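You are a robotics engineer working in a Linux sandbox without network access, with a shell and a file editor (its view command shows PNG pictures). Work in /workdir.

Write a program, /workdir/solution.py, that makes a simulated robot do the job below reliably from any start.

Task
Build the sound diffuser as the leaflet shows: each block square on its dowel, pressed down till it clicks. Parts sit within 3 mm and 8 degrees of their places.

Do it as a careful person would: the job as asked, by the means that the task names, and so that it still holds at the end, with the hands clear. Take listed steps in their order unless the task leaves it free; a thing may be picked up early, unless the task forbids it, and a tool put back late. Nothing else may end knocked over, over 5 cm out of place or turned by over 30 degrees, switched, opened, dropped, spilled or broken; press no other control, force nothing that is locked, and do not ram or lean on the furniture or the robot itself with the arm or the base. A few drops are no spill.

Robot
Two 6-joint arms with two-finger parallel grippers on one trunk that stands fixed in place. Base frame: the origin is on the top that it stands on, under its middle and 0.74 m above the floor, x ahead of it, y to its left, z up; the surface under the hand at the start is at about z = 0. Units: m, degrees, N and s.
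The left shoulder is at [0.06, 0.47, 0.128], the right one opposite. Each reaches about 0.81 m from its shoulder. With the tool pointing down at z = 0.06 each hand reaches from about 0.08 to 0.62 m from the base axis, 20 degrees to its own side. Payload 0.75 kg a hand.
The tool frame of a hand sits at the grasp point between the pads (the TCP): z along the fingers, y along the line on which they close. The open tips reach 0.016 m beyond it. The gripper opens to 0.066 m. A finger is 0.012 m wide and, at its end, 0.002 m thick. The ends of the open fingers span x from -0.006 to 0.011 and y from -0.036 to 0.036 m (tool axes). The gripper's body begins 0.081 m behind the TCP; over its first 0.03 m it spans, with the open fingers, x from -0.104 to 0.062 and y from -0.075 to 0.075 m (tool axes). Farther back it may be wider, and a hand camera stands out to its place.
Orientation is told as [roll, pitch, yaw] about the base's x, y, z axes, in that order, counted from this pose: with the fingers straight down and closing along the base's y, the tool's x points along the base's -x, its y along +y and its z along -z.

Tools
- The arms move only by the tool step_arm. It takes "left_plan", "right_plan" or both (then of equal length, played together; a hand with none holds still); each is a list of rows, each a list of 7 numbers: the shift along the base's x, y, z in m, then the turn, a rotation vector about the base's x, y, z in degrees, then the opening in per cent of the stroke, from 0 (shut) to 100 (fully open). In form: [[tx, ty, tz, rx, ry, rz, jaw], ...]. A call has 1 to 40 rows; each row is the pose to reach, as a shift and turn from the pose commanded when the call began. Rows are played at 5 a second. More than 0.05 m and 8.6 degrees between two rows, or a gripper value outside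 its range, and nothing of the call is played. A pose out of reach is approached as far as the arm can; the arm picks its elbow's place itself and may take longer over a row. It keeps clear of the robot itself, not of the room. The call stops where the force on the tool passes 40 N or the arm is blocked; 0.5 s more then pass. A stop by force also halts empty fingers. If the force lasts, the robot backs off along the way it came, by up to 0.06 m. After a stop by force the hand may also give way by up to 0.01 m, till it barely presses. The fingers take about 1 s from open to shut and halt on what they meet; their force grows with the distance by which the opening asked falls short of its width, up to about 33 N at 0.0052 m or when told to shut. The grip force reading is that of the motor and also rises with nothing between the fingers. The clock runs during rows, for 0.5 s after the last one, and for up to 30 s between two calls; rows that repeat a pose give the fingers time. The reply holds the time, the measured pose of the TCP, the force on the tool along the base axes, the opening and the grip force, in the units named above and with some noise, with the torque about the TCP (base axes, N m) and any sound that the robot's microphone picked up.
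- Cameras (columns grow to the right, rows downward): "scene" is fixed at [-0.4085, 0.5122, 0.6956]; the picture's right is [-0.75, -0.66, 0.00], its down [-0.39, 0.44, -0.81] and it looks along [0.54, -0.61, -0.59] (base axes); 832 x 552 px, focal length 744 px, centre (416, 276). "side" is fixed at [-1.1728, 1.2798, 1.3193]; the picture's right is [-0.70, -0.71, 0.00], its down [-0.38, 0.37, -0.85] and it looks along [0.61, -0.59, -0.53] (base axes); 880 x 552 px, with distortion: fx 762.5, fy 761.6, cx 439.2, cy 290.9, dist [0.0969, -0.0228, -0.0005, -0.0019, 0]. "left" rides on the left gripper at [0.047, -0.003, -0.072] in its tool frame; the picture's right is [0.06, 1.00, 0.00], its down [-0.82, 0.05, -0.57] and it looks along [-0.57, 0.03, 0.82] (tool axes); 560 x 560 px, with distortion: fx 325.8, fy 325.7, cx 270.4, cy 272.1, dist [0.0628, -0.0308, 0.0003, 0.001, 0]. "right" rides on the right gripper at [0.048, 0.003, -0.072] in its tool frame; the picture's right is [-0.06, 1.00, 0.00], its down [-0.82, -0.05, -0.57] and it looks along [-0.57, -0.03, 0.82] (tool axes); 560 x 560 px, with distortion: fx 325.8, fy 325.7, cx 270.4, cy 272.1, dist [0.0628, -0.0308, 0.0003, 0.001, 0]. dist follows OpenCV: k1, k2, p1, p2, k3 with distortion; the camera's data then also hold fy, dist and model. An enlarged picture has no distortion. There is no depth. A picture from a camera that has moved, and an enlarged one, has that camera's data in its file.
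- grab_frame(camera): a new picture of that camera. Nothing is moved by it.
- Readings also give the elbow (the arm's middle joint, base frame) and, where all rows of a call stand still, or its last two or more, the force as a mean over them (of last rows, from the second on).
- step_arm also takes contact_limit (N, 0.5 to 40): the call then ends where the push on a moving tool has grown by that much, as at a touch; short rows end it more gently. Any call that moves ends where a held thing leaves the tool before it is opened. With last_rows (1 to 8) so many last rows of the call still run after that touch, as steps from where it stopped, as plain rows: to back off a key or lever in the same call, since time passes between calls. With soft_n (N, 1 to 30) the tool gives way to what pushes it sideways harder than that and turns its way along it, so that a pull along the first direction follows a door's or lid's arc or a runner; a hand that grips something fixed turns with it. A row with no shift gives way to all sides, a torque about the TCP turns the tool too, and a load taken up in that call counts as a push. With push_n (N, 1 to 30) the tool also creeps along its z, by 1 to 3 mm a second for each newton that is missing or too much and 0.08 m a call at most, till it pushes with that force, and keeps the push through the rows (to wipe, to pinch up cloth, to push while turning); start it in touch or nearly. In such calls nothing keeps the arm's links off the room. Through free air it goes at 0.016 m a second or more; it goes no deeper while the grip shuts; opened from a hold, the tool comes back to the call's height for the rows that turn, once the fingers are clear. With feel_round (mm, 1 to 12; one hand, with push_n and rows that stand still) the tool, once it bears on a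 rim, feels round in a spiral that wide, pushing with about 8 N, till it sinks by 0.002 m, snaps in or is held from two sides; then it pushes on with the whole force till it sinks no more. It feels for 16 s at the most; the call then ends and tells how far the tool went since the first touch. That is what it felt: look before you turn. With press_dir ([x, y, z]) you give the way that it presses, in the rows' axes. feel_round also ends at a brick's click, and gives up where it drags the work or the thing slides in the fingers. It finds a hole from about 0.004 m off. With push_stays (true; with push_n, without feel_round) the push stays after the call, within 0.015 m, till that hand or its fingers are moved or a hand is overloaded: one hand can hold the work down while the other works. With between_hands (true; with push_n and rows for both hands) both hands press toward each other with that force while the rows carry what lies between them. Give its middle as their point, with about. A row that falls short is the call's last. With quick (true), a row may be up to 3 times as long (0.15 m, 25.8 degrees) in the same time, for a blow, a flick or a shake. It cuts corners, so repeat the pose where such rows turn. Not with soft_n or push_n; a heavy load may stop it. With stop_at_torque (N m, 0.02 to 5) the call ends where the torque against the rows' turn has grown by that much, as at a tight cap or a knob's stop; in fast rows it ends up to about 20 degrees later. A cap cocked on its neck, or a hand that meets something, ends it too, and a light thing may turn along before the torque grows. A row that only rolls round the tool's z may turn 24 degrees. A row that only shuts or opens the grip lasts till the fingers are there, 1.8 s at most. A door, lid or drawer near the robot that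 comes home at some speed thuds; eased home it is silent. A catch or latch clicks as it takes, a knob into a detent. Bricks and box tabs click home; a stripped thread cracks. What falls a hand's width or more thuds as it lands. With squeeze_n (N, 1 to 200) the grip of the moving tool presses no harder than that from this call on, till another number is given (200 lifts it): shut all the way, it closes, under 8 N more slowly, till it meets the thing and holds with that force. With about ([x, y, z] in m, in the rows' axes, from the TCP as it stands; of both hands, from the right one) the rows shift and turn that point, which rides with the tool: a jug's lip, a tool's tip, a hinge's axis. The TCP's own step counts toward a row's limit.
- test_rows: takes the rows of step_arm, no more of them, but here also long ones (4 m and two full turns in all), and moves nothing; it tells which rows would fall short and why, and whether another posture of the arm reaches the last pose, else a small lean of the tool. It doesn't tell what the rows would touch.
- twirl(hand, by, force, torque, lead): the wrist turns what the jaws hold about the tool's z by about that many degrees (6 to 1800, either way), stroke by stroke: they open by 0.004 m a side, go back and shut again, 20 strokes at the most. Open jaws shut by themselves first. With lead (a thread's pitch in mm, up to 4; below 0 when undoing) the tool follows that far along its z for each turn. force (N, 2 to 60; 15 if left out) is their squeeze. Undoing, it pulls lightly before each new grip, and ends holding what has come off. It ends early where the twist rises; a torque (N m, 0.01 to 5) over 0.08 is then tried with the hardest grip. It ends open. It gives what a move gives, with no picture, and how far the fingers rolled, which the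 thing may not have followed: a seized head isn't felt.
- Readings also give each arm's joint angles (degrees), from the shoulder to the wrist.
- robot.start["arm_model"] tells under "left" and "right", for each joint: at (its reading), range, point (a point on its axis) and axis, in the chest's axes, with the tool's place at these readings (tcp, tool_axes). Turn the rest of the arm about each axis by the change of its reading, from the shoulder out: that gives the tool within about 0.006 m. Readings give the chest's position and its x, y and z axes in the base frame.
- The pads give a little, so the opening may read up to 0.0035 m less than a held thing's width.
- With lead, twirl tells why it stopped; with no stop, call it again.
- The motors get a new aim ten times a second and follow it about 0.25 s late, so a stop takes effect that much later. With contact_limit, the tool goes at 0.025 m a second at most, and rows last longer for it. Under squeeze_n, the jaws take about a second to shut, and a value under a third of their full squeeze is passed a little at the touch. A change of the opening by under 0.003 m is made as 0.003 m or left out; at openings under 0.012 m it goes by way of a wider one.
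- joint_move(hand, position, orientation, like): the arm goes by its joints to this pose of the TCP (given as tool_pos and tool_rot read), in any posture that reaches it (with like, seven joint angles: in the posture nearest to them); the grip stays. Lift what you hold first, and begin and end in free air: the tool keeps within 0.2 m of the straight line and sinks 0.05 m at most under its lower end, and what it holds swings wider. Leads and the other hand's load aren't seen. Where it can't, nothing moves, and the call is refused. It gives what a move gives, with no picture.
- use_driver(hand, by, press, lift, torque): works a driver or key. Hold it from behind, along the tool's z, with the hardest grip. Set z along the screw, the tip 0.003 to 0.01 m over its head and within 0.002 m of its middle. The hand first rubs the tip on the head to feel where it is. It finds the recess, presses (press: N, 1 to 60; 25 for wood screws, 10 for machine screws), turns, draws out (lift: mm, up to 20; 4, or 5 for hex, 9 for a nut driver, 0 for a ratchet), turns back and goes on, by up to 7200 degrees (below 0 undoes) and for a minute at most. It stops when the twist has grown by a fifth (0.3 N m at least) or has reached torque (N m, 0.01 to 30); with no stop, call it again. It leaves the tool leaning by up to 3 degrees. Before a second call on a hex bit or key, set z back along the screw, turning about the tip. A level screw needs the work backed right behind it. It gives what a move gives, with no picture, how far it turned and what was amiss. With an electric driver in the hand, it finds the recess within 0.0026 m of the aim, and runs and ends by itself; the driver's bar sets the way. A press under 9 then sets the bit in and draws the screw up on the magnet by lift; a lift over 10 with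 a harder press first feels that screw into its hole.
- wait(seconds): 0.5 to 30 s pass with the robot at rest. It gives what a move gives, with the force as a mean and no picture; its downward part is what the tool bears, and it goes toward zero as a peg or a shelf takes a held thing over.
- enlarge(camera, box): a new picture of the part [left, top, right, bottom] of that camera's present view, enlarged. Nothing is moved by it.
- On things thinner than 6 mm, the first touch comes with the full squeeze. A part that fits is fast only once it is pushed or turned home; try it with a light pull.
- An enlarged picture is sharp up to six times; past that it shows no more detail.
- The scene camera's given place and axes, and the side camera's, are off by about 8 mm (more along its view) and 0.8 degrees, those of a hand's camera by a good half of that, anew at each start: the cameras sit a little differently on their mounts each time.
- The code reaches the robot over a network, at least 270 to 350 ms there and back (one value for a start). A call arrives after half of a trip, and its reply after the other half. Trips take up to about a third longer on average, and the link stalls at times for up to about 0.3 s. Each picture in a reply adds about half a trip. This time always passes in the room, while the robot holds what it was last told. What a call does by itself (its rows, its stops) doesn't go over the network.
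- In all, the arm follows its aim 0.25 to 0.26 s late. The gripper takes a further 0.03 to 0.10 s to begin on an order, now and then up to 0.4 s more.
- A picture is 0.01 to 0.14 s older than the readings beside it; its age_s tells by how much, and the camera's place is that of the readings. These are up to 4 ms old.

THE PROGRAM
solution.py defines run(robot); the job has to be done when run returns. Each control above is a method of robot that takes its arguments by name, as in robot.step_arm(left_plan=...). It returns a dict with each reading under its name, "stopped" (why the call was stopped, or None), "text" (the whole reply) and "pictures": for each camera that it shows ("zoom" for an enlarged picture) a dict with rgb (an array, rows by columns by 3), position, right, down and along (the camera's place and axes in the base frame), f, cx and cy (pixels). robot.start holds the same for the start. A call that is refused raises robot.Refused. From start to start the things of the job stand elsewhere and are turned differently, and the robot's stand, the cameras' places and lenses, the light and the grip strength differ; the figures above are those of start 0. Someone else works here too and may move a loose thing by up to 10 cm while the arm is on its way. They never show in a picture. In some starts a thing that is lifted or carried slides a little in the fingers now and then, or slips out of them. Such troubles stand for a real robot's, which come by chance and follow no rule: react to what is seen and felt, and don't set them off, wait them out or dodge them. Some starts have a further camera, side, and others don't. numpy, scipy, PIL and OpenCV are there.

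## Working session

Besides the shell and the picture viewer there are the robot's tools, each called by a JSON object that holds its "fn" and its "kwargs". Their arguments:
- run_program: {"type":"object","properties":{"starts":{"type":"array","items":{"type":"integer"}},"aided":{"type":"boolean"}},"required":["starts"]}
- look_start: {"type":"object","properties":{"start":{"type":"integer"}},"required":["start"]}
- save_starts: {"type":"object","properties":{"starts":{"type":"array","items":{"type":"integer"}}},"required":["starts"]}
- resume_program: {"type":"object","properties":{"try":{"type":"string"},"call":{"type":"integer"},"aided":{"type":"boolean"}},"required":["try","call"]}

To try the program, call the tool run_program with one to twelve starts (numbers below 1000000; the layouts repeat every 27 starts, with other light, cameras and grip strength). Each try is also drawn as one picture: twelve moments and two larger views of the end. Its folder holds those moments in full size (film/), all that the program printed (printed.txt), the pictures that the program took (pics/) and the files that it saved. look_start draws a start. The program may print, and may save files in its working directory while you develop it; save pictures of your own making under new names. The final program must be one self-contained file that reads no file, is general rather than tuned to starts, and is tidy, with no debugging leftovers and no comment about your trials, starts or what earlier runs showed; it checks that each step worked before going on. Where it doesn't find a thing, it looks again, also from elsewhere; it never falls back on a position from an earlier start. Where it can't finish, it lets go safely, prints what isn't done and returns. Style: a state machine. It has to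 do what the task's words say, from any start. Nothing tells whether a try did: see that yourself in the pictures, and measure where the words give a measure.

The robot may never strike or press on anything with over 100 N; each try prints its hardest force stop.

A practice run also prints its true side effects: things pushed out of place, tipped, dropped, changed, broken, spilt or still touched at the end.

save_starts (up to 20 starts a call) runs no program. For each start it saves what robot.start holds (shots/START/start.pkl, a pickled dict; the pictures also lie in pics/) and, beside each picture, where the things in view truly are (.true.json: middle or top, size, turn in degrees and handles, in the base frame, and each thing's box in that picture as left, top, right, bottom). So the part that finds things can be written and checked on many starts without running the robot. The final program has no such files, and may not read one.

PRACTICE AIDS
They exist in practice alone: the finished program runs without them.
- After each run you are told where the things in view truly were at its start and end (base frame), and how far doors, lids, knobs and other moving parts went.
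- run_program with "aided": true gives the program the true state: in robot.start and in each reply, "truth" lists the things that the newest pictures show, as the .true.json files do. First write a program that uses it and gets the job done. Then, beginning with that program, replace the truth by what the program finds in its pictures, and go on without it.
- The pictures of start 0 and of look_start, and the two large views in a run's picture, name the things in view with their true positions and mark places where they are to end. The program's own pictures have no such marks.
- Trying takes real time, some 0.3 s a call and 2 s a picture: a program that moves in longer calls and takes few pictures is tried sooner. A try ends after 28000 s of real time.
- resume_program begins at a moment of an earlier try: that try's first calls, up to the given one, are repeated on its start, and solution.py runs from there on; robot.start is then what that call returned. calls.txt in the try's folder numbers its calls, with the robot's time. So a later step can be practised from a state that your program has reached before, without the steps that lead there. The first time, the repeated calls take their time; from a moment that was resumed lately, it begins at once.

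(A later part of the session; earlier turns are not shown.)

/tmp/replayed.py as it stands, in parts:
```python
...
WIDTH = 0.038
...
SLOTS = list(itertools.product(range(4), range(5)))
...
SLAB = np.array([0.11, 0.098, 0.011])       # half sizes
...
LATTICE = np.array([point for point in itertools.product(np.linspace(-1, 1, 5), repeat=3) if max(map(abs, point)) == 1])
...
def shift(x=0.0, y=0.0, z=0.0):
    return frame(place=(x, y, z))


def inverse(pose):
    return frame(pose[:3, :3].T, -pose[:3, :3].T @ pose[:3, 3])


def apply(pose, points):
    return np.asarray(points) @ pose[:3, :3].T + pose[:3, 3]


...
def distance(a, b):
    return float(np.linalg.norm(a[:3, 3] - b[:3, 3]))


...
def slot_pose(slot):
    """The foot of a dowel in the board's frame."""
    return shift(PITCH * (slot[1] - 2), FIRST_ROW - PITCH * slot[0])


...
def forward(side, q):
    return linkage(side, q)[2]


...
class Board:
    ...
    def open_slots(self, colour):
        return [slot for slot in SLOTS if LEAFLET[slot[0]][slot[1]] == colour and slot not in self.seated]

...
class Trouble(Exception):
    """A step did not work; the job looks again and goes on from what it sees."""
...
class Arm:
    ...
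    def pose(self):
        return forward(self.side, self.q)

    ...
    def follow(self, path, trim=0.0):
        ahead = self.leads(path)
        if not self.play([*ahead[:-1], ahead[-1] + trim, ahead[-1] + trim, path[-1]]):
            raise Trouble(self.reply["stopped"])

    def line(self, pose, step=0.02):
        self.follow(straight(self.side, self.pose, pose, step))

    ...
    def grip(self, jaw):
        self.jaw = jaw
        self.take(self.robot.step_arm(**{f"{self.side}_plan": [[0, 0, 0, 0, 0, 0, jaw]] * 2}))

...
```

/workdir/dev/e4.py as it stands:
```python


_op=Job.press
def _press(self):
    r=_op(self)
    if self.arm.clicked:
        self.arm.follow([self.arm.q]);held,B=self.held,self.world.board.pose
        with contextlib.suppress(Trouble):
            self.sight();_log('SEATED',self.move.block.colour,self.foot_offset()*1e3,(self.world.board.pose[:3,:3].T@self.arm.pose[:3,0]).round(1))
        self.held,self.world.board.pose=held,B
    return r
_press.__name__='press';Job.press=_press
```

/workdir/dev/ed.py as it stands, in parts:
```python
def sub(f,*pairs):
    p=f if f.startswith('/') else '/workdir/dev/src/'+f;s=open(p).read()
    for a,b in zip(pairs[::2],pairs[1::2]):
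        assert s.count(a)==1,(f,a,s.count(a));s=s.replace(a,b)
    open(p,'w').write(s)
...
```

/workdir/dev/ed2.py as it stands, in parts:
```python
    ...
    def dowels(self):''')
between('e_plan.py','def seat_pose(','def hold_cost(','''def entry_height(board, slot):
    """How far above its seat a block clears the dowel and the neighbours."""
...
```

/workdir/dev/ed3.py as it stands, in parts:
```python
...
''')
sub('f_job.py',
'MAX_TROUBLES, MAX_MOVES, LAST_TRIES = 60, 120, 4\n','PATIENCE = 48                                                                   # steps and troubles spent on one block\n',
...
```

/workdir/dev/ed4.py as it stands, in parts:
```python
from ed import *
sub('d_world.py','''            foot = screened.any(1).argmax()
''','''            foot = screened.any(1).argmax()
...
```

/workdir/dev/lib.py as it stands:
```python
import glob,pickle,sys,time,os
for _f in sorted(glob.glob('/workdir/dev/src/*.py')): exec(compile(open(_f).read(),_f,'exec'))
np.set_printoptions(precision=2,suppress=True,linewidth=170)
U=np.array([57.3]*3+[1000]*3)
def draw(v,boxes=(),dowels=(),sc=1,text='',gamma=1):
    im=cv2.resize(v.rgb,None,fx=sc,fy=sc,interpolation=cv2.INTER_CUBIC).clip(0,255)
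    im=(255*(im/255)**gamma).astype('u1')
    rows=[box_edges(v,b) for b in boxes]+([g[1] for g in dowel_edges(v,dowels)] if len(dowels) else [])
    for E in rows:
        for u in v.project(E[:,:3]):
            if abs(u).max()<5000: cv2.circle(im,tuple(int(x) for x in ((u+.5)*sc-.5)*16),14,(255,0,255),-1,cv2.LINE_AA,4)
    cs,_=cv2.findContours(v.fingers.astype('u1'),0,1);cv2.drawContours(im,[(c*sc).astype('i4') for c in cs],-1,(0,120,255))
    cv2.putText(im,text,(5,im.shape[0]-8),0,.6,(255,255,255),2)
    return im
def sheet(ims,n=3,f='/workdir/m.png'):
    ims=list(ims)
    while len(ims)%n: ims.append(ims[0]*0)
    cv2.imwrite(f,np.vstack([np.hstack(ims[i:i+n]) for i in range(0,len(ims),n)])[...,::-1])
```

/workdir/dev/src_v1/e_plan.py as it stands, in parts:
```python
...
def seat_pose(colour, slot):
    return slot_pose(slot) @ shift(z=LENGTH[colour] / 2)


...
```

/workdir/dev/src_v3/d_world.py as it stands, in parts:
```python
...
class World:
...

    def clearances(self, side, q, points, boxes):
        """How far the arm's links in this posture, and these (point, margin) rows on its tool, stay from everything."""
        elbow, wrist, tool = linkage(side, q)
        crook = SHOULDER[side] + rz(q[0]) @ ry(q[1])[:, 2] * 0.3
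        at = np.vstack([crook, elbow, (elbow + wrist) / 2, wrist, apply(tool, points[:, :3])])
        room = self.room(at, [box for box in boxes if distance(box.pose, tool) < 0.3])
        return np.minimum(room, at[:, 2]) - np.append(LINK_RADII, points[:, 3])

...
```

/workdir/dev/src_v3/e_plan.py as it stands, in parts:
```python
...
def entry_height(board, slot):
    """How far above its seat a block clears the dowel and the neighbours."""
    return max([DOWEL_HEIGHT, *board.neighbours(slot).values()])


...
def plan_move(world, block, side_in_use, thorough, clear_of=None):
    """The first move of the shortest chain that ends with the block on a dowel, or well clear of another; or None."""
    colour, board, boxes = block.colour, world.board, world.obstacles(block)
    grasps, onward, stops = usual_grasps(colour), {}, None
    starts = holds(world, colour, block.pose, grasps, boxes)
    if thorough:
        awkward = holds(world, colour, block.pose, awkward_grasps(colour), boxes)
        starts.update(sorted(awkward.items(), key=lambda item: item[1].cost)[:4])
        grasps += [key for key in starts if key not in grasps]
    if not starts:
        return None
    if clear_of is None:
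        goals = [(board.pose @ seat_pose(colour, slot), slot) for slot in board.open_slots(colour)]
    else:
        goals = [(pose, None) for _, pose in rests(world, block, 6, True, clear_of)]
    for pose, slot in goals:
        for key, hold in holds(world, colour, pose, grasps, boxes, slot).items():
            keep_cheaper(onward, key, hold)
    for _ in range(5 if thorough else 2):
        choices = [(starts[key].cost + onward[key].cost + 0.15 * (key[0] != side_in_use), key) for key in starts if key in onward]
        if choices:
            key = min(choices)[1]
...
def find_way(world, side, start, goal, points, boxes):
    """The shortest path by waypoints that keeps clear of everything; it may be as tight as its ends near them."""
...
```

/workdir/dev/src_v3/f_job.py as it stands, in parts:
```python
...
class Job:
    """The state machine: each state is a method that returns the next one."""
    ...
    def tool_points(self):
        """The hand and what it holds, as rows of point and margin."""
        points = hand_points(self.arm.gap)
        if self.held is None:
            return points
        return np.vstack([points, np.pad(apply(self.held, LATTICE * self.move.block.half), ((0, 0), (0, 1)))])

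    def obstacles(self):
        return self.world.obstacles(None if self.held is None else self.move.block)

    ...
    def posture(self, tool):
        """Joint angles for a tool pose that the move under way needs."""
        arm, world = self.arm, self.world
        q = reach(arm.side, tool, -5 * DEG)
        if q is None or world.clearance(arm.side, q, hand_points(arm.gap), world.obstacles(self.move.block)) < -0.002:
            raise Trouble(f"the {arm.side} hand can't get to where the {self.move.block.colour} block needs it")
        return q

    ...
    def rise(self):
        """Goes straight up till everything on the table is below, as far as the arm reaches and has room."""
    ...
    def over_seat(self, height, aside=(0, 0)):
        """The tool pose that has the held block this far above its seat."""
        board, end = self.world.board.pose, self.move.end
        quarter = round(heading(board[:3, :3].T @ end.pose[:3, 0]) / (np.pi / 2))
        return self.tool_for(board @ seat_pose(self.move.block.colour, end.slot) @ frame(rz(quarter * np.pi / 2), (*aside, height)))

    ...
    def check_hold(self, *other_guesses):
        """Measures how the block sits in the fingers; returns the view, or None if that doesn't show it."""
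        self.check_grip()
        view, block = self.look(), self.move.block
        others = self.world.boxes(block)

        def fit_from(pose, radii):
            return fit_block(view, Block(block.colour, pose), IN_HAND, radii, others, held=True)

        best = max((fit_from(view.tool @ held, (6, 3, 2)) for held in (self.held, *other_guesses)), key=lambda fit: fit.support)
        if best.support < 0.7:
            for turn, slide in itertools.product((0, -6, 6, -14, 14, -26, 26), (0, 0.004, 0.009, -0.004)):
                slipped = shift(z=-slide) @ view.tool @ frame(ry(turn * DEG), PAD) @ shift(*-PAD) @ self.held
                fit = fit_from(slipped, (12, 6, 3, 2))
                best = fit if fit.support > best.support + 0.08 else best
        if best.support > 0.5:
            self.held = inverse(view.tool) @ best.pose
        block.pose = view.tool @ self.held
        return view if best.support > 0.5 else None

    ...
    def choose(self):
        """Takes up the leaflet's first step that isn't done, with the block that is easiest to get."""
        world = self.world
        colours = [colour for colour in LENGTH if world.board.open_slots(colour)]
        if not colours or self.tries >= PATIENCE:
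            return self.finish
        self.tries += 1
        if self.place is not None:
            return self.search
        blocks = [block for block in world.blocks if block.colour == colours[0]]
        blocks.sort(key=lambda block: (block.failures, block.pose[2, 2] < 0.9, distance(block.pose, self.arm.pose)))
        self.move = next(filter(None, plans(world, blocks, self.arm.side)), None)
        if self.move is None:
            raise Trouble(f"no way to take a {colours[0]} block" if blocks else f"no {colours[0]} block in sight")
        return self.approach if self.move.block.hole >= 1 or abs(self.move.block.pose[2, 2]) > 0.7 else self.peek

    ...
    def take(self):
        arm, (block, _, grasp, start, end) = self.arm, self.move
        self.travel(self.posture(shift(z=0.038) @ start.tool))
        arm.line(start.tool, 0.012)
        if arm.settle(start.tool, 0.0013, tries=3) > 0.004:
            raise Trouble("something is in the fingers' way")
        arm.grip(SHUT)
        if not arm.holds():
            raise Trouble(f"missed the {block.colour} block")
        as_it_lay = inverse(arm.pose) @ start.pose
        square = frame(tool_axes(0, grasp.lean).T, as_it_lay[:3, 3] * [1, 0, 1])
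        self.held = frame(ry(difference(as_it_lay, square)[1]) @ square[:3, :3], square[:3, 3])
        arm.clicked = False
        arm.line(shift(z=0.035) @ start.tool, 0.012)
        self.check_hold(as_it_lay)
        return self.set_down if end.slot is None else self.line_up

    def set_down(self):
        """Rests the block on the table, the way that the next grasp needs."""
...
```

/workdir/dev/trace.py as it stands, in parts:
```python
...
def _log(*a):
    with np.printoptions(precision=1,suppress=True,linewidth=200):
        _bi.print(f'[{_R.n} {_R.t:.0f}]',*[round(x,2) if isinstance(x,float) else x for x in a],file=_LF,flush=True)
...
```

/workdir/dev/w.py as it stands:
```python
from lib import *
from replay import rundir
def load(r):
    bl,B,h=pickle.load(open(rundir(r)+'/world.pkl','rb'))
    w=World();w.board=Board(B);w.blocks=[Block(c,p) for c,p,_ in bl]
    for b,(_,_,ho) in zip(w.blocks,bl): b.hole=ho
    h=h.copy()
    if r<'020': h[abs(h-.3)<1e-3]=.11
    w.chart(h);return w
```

```bash
cd /workdir; for s in 4 0 1; do awk '/MOVE.*\(1, 1\)/{p=1} p{print} p&&/SEATED/{exit}' runs/023_start$s/trace.txt | cut -c1-110 | grep -v board; echo; done
```

```text
[1225 2448] MOVE brown [ 308 -128   55] z[0. 0. 1.] yaw-60 h3.6 left lean26 r0 d15 0.14 0.21 (1, 1) [284.1 101
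[1229 2459]  seen fits2 sup1.00 n60 [ 0.  -0.  -0.2 -2.4 -0.8 -0.2] 4.6
[1232 2465]    settle 1 1.02
[1235 2469]  hold fits2 sup1.00 n98 [ 0.1 -0.1  0.  -0.7 -0.7 -1. ]
[1237 2473]  hold fits1 sup0.93 n91 [ 0.1  0.2  0.3  0.2 -0.1 -0.2]
[1239 2476]  hold fits1 sup0.95 n93 [-0.2 -0.1 -0.2 -0.1  0.1  0. ]
[1239 2476]    settle 0 0.4
[1240 2479]    foot [-0.4  0.3 79.7]
[1242 2481]  hold fits1 sup0.98 n81 [ 0.1 -0.1  0.2 -0.1 -0.  -0.1]
[1242 2481]    settle 0 0.84
[1243 2484]    foot [-0.5  0.7 59.2]
[1245 2485]  hold fits1 sup0.95 n69 [-0.2 -0.1 -0.2 -0.1  0.1  0. ]
[1245 2485]    settle 0 0.35
[1246 2488]    foot [-0.6  0.5 39.6]
[1248 2490]  hold fits1 sup0.94 n59 [-0.   0.   0.2  0.   0.  -0.1]
[1250 2494]    settle 2 0.96
[1251 2496]    foot [ 1.2  0.5 20.4]
[1253 2498]  hold fits1 sup0.95 n54 [-0.1 -0.1 -0.2  0.   0.1  0. ]
[1256 2503]    settle 3 1.12
[1257 2505]    foot [ 4.   0.4 11.8]
[1259 2506]  hold fits1 sup0.91 n50 [ 0.   0.2  0.   0.   0.  -0.2]
[1262 2512]    settle 3 1.38
[1263 2514]    foot [ 2.8  2.  11.4]
[1265 2515]  hold fits1 sup0.95 n52 [ 0.1 -0.1 -0.1 -0.  -0.1 -0.3]
[1268 2521]    settle 3 0.97
[1269 2523]    foot [ 2.8 -0.2 11.9]
[1271 2524]  hold fits1 sup0.91 n50 [ 0.  -0.1  0.1 -0.2  0.  -0. ]
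[1273 2528]    settle 2 0.63
[1274 2530]    foot [ 1.5  0.3 11.8]
[1276 2532]  hold fits1 sup0.95 n52 [-0.1 -0.2  0.1 -0.1  0.1 -0.1]
[1279 2537]    settle 3 1.95
[1280 2539]    foot [ 2.7 -0.4 11.9]
[1282 2541]  hold fits1 sup0.93 n52 [ 0.1 -0.2 -0.4 -0.3 -0.1  0. ]
[1282 2541]    settle 0 0.37
[1283 2544]    foot [ 4.2  0.4 11.6]
[1285 2546]  hold fits1 sup0.89 n49 [-0.1 -0.2  0.1 -0.2  0.1 -0.3]
[1288 2551]    settle 3 1.46
[1289 2553]    foot [ 2.6  1.8 11.3]
[1291 2555]  hold fits1 sup0.91 n51 [-0.  -0.2 -0.1 -0.2  0.  -0.1]
[1294 2560]    settle 3 2.16
[1295 2562]    foot [ 3.  -0.9 11.5]
[1297 2564]  hold fits1 sup0.93 n51 [-0.   0.8  0.1  0.3 -0.  -0.3]
[1300 2569]    settle 3 1.06
[1301 2571]    foot [ 4.6  0.1 11.5]
[1303 2573]  hold fits1 sup0.95 n52 [-0.  -0.3  0.2 -0.2  0.1 -0.3]
[1306 2578]    settle 3 2.98
[1307 2580]    foot [ 2.9 -0.2 11.7]
[1309 2582]  hold fits1 sup0.95 n52 [ 0.  -0.  -0.1 -0.2 -0.  -0.2]
[1312 2587]    settle 3 1.83
[1313 2590]    foot [ 4.7 -0.7 11.9]
[1315 2591]  hold fits1 sup0.91 n50 [-0.  -0.2 -0.1 -0.2 -0.  -0.2]
[1316 2594]    settle 1 0.31
[1317 2596]    foot [ 3.1  1.6 11.8]
[1319 2597]  hold fits1 sup0.87 n48 [ 0.1  0.1  0.1 -0.1 -0.  -0.2]
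[1322 2602]    settle 3 2.45
[1323 2605]    foot [-1.1 -0.   5.8]
[1324 2607]    < step_arm ['heard: snap'] None
[1324 2607]    push 18 [0.6, -1.4, 18.6] [ 0.4  0.2 -0.5]
[1326 2609]  hold fits1 sup0.92 n45 [ 0.2 -0.6 -0.2 -0.5 -0.2  0.2]
[1326 2609]    foot [ 1.1 -0.2 -0.1]
[1326 2609] SEATED brown [ 1.1 -0.2 -0.1] [-0.9 -0.  -0.4]

[1068 2139] MOVE brown [457 234  55] z[0. 0. 1.] yaw60 h2.0 left lean18 r0 d16 0.08 0.14 (1, 1) [336.8  47.6  
[1071 2146]  seen fits2 sup1.00 n54 [ 0.2 -0.   0.  -0.2  0.1  0.8] 5.0
[1073 2150]    settle 0 0.49
[1076 2154]  hold fits2 sup1.00 n87 [-0.   0.4 -0.1 -0.6  0.3 -0.3]
[1078 2158]  hold fits1 sup0.98 n85 [ 0.   0.1  0.   0.1 -0.  -0. ]
[1080 2161]  hold fits1 sup0.98 n85 [0. 0. 0. 0. 0. 0.]
[1083 2166]    settle 3 1.18
[1084 2168]    foot [-1.7 -1.2 79. ]
[1086 2170]  hold fits1 sup1.00 n75 [-0.   0.1  0.   0.1 -0.  -0.1]
[1086 2170]    settle 0 0.73
[1087 2173]    foot [ 2.2  0.3 63.9]
[1089 2175]  hold fits1 sup0.99 n68 [-0.1  0.2 -0.1  0.3  0.1 -0.2]
[1090 2177]    settle 1 0.66
[1091 2179]    foot [ 0.8  1.7 42.8]
[1093 2181]  hold fits1 sup0.97 n59 [-0.1  0.1 -0.1  0.2  0.  -0.1]
[1093 2181]    settle 0 0.82
[1094 2184]    foot [ 0.1 -0.3 20.9]
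[1096 2186]  hold fits1 sup0.98 n54 [ 0.1  0.1  0.1  0.2 -0.  -0.1]
[1099 2191]    settle 3 1.0
[1100 2193]    foot [ 4.1  2.  11.5]
[1102 2194]  hold fits1 sup0.91 n50 [-0.2  0.4  0.7  0.4  0.2 -0.2]
[1103 2197]    settle 1 0.5
[1104 2199]    foot [ 2.6 -0.7 11.5]
[1106 2201]  hold fits1 sup0.89 n51 [ 0.2  0.6  0.3  0.4 -0.2 -0.2]
[1109 2206]    settle 3 0.94
[1110 2208]    foot [0.  0.3 5.1]
[1111 2211]    < step_arm ['heard: snap'] None
[1111 2211]    push 18 [-0.9, 0.6, 17.2] [ 0.  -0.7 -0.8]
[1113 2212]  hold fits1 sup0.92 n46 [-0.5  0.3 -0.1 -0.1  0.5 -0.2]
[1113 2212]    foot [ 0.4  1.1 -0.4]
[1113 2212] SEATED brown [ 0.4  1.1 -0.4] [-0.9 -0.  -0.3]

[1095 2331] MOVE brown [ 236 -152   55] z[0. 0. 1.] yaw150 h1.2 right lean18 r0 d16 0.08 0.12 (1, 1) [239.   -
[1098 2338]  seen fits2 sup0.93 n52 [-0.1 -0.1 -0.4  0.5  1.4 -0.1] 3.6
[1101 2344]    settle 1 1.27
[1104 2347]  hold fits2 sup0.96 n91 [ 0.3  0.1 -0.3 -0.3  0.3 -0.8]
[1106 2351]  hold fits1 sup0.92 n87 [ 0.1  0.1  0.   0.  -0.  -0. ]
[1108 2354]  hold fits1 sup0.89 n85 [-0.   0.  -0.  -0.   0.   0.1]
[1109 2356]    settle 1 0.34
[1110 2358]    foot [ 1.7 -1.  82.3]
[1112 2360]  hold fits1 sup0.87 n71 [-0.   0.  -0.2  0.  -0.  -0.1]
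[1113 2362]    settle 1 0.47
[1114 2364]    foot [ 0.4  0.1 61. ]
[1116 2366]  hold fits1 sup0.84 n63 [-0.  0.  0.  0. -0. -0.]
[1116 2366]    settle 0 0.87
[1117 2369]    foot [-0.1 -0.3 42.1]
[1119 2371]  hold fits1 sup0.86 n57 [ 0.1 -0.   0.2 -0.1 -0.1  0.1]
[1122 2377]    settle 3 1.13
[1123 2379]    foot [-1.1 -0.3 19.6]
[1125 2380]  hold fits1 sup0.87 n53 [ 0.   0.1  0.1  0.1 -0.  -0. ]
[1128 2386]    settle 3 1.83
[1129 2388]    foot [ 4.6 -2.6 11.4]
[1131 2389]  hold fits1 sup0.90 n54 [-0.1  0.4  0.   0.2  0.1 -0.2]
[1134 2395]    settle 3 0.77
[1135 2397]    foot [ 3.4  1.  11.2]
[1137 2398]  hold fits1 sup0.89 n55 [-0.   0.6  0.1  0.3  0.  -0.3]
[1140 2404]    settle 3 1.13
[1141 2406]    foot [ 0.2 -0.2  4.1]
[1142 2408]    < step_arm ['heard: snap'] None
[1142 2408]    push 18 [1.1, 3.5, 16.8] [ 0.6  0.3 -0.2]
[1144 2410]  hold fits1 sup0.91 n51 [-0.   0.2 -0.2  0.2 -0.  -0.2]
[1144 2410]    foot [ 0.4 -0.2 -0.4]
[1144 2410] SEATED brown [ 0.4 -0.2 -0.4] [-0.9 -0.  -0.3]
```

```bash
cd /workdir; grep -h "!!" runs/0{19,20,21,22,23}_*/trace.txt | sed 's/^\[[0-9 ]*\] !! //; s/(left hand)//; s/(right hand)//; s/cream\|yellow\|red\|teal\|brown/X/; s/left arm\|right arm/ARM/' | cut -c1-90 | sort | uniq -c | sort -rn | head -50; cat dev/mock.py
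```

```text
     13 choose: no way to take a X block
     12 peek: no free way for the ARM
     12 line_up: the board isn't where it was
     12 approach: no free way for the ARM
     12 All blocks are pressed home.
      8 take: stopped in row 5 : the held thing left the tool; the commanded pose is now the measu
      5 set_down: can't see how the X block sits in the fingers
      4 take: no free way for the ARM
      3 take: missed the X block
      3 set_down: no free way for the ARM
      3 insert: the X block doesn't go down
      2 take: can't see how the X block sits in the fingers
      2 set_down: stopped in row 7 : the held thing left the tool; the commanded pose is now the m
      2 set_down: stopped in row 5 : the force on the tool passed its limit at 51 N (the readings 
      2 set_down: stopped in row 5 : the force on the tool passed its limit at 46 N (the readings 
      2 approach: the X block isn't where it was
      1 take: something is in the fingers' way
      1 study: the ARM saw the board too seldom
      1 set_down: stopped in row 5 : the force on the tool passed its limit at 55 N (the readings 
      1 set_down: stopped in row 5 : the force on the tool passed its limit at 54 N (the readings 
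      1 set_down: stopped in row 5 : the force on the tool passed its limit at 47 N (the readings 
      1 set_down: stopped in row 5 : the force on the tool passed its limit at 45 N (the readings 
      1 set_down: stopped in row 23 : the held thing left the tool; the commanded pose is now the 
      1 set_down: stopped in row 14 : the held thing left the tool; the commanded pose is now the 
      1 release: the board isn't where it was
      1 recover: stopped in row 6 : the held thing left the tool; the commanded pose is now the me
      1 peek: the X block isn't where it was
      1 line_up: stopped in row 7 : the held thing left the tool; the commanded pose is now the me
      1 line_up: stopped in row 5 : the held thing left the tool; the commanded pose is now the me
      1 line_up: stopped in row 15 : the held thing left the tool; the commanded pose is now the m
      1 line_up: stopped in row 10 : the held thing left the tool; the commanded pose is now the m
      1 line_up: can't see how the X block sits in the fingers
      1 approach: a block has been moved
"""mock.py run [fault rate]: the whole job on a perfect arm with perfect eyes; finds Python errors and planning gaps."""
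from w import *
import lib,replay,random
G=vars(lib)
class Mock:
    class Refused(Exception): pass
    def __init__(s,start): s.start=start;s.n=0;s.t=0;s.job=None;s.state={k:v for k,v in start.items() if k!='pictures'}
    def reply(s,side=None,pose=None,jaw=None):
        s.n+=1;st=s.state
        if pose is not None:
            q=solve(side,pose);p=forward(side,q+SAG*weight_torque(q))
            st[side+'_tool_pos']=p[:3,3].tolist();st[side+'_tool_rot']=Rotation.from_matrix(p[:3,:3]@DOWN).as_euler('xyz',degrees=True).tolist()
        fr=sys._getframe();names=[]
        while fr: names.append(fr.f_code.co_name);fr=fr.f_back
        if jaw is not None:
            holding=jaw==0 and 'slide' not in names and 'tamp' not in names and ('take' in names or s.job.held is not None) and 'touch' not in names
            st[side+'_finger_gap']=.0367 if holding else jaw*.00066;st[side+'_grasp_force']=30 if holding else 0
        stopped='blocked' if s.job.surveyed and pose is not None and random.random()<FAULT else None
        return {**st,'text':'heard: snap' if 'bear_down' in names and random.random()>20*FAULT else '','stopped':stopped,'pictures':s.start['pictures']}
    def step_arm(s,**kw):
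        side='left' if 'left_plan' in kw else 'right';rows=np.array(kw[side+'_plan']);assert len(rows)<=40;s.t+=len(rows)/5+1
        c=s.job.arms[side].command;return s.reply(side,displaced(c,[*rows[-1,3:6]*DEG,*rows[-1,:3]]),rows[-1,6])
    def joint_move(s,hand,position,orientation,like): return s.reply(hand,frame(Rotation.from_euler('xyz',orientation,degrees=True).as_matrix()@DOWN,position))
    def grab_frame(s,camera): s.t+=1;return s.reply()
def stub():
    def fit(self,view,guess,*a,**k): self.pose,self.support,self.count=guess,1.,200
    Fit.__init__=fit
    def vinit(self,picture,side,reading,gap,table): self.side,self.reading,self.gap,self.table=side,reading,gap,table
    def vplace(self,tool,mount): self.tool,self.pose=tool,tool@mount
    View.__init__,View.place=vinit,vplace
    G['hole_evidence']=lambda *a:1.;World.forget=lambda *a:[];World.find_blocks=World.find_fallen=lambda *a:None
    Board.search=lambda b,v,*a:Fit(v,b.pose,0)
FAULT=0
def mockrun(w,start):
    R=Mock(start);G['_R']=R;G['_LF']=open(f'/tmp/mock{os.getpid()}.txt','w');j=R.job=Job(R);j.world=w;j.surveyed=True;j.study=j.choose;t0=time.process_time()
    j.run();print('seated',len(w.board.seated),'calls',R.n,'sim',round(R.t),'cpu',round(time.process_time()-t0),flush=True)
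def setup():
    stub()
    for f in ('trace.py','e4.py'): exec(open('/workdir/dev/'+f).read(),G)
    G['_install']()
if __name__=='__main__':
    runs=[a for a in sys.argv[1:] if '_' in a];FAULT=float(([a for a in sys.argv[1:] if '_' not in a]+[0])[0]);setup();os.chdir('/tmp')
    for r in runs: print(r,end=' ');mockrun(load(r),next(replay.records(r))[3])
```

```bash
cd /workdir/dev; cat ed.py; cat > ed5.py <<'E'
from ed import *
sub('f_job.py','(0, 0.004, 0.009, -0.004)):','(0, 0.004, 0.009, 0.015, 0.021, -0.004)):')
sub('d_world.py','''    def clearances(self, side, q, points, boxes):''','''    def covered_slots(self, block):
        """The slots that a loose block lies over."""
        points = apply(inverse(self.board.pose) @ block.pose, LATTICE * block.half)
        return [slot for slot in SLOTS if (abs(points - slot_pose(slot)[:3, 3])[:, :2].max(1) < WIDTH / 2).any()]

    def clearances(self, side, q, points, boxes):''')
sub('e_plan.py','''        goals = [(board.pose @ seat_pose(colour, slot), slot) for slot in board.open_slots(colour)]
''','''        covered = [slot for other in world.blocks if other is not block for slot in world.covered_slots(other)]
        goals = [(board.pose @ seat_pose(colour, slot), slot) for slot in board.open_slots(colour) if slot not in covered]
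''')
sub('f_job.py','''        blocks = [block for block in world.blocks if block.colour == colours[0]]
        blocks.sort(key=lambda block: (block.failures, block.pose[2, 2] < 0.9, distance(block.pose, self.arm.pose)))
''','''        blocks = [block for block in world.blocks if block.colour == colours[0]]
        blocks.sort(key=lambda block: (block.failures, not world.covered_slots(block), block.pose[2, 2] < 0.9,
                                       distance(block.pose, self.arm.pose)))
''')
E
python3 ed5.py; sed -n '/^def plans/,/^def waypoints/p' src/e_plan.py
```

```text
def sub(f,*pairs):
    p=f if f.startswith('/') else '/workdir/dev/src/'+f;s=open(p).read()
    for a,b in zip(pairs[::2],pairs[1::2]):
        assert s.count(a)==1,(f,a,s.count(a));s=s.replace(a,b)
    open(p,'w').write(s)
def between(f,a,b,new):
    p='/workdir/dev/src/'+f;s=open(p).read();assert s.count(a)==1,(a,s.count(a));i=s.index(a);j=s.index(b,i+len(a)) if b else len(s)
    open(p,'w').write(s[:i]+new+s[j:])
def plans(world, blocks, side_in_use):
    """Moves that get one of these blocks on, or None, from the plainest to the last resort."""
    yield from (plan_slide(world, block) for block in blocks[:1] if block.failures % 4 == 3)
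    yield from (plan_move(world, block, side_in_use, thorough) for thorough in (False, True) for block in blocks)
    crowding = sorted(itertools.product(world.blocks, blocks), key=lambda pair: distance(pair[0].pose, pair[1].pose))
    yield from (plan_move(world, other, side_in_use, True, block)
                for other, block in crowding if 0 < distance(other.pose, block.pose) < 0.13)
    yield from (plan_slide(world, block) for block in blocks)


def waypoints(side, start, goal):
```

```bash
cd /workdir/dev; cat > ed6.py <<'E'
from ed import *
sub('f_job.py','''        blocks.sort(key=lambda block: (block.failures, not world.covered_slots(block), block.pose[2, 2] < 0.9,
                                       distance(block.pose, self.arm.pose)))
''','''        blocks.sort(key=lambda block: (block.failures, block.pose[2, 2] < 0.9, distance(block.pose, self.arm.pose)))
''','''        arm.line(shift(z=0.035) @ start.tool, 0.012)
        self.check_hold(as_it_lay)
''','''        arm.line(shift(z=0.035) @ start.tool, 0.012)
        if self.world.covered_slots(block):
            self.rise()
        self.check_hold(as_it_lay)
''')
sub('e_plan.py','''    """Moves that get one of these blocks on, or None, from the plainest to the last resort."""
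''','''    """Moves that clear the board or get one of these blocks on, or None, from the plainest to the last resort."""
    yield from (plan_move(world, fallen, side_in_use, True, world.board) for fallen in world.blocks if world.covered_slots(fallen))
''','''or well clear of another; or None''','''or well clear of something; or None''')
E
python3 ed6.py
cat > e7.py <<'E'


# dev: lets blocks fall over the board, and leaves one block unpressed
_lu=Job.line_up;_pr=Job.press;_S={'n':0,'rng':None,'done':set()}
def _line_up(self):
    if _S['rng'] is None:
        r=_S['rng']=np.random.default_rng(int(abs(self.world.board.pose[0,3])*1e7))
        _S['drops']={int(4*k+r.integers(4)) for k in range(5)}|{int(r.integers(8,20))};_S['skip']={int(r.integers(20)),int(r.integers(20))}
    n=len(self.world.board.seated);r=_S['rng']
    if n in _S['drops'] and n not in _S['done']:
        _S['done'].add(n)
        goal=self.posture(self.over_seat(entry_height(self.world.board,self.move.end.slot)+0.012))
        path=find_way(self.world,self.arm.side,self.arm.q,goal,self.tool_points(),self.obstacles())
        over=[k for k,q in enumerate(path) if (abs((inverse(self.world.board.pose)@forward(self.arm.side,q)@self.held)[:2,3])<SLAB[:2]).all()]
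        k=over[r.integers(len(over))]
        self.arm.follow(path[:k+1]);_log('DROP',n,self.move.block.colour,self.move.end.slot,(inverse(self.world.board.pose)@self.arm.pose@self.held)[:3,3]*1e3)
        self.arm.grip(80);self.arm.grip(80);raise Trouble('dev drop')
    return _lu(self)
def _press2(self):
    n=len(self.world.board.seated)
    if n in _S['skip'] and not self.arm.clicked:
        _S['skip'].discard(n);_log('SKIP PRESS');return self.release
    return _pr(self)
_line_up.__name__='line_up';_press2.__name__='press';Job.line_up=_line_up;Job.press=_press2
E
sed -i "s/for f in ('trace.py','e4.py')/for f in ('trace.py',*os.environ.get('EXTRA','e4.py').split())/" mock.py
python3 mock.py 023_start0 0.01 | tail -3; EXTRA=e7.py python3 mock.py 023_start1 | tail -5; ./build.sh trace.py e7.py
```

```text
[945] line_up: blocked
[996] All blocks are pressed home.
seated 20 calls 996 sim 2002 cpu 105
[620] choose: no cream block in sight
[662] choose: no cream block in sight
[704] choose: no cream block in sight
[747] Not done: 1 cream, 4 yellow, 4 red, 4 teal, 4 brown blocks are still t
seated 3 calls 747 sim 1535 cpu 13
1890 ../solution.py
```

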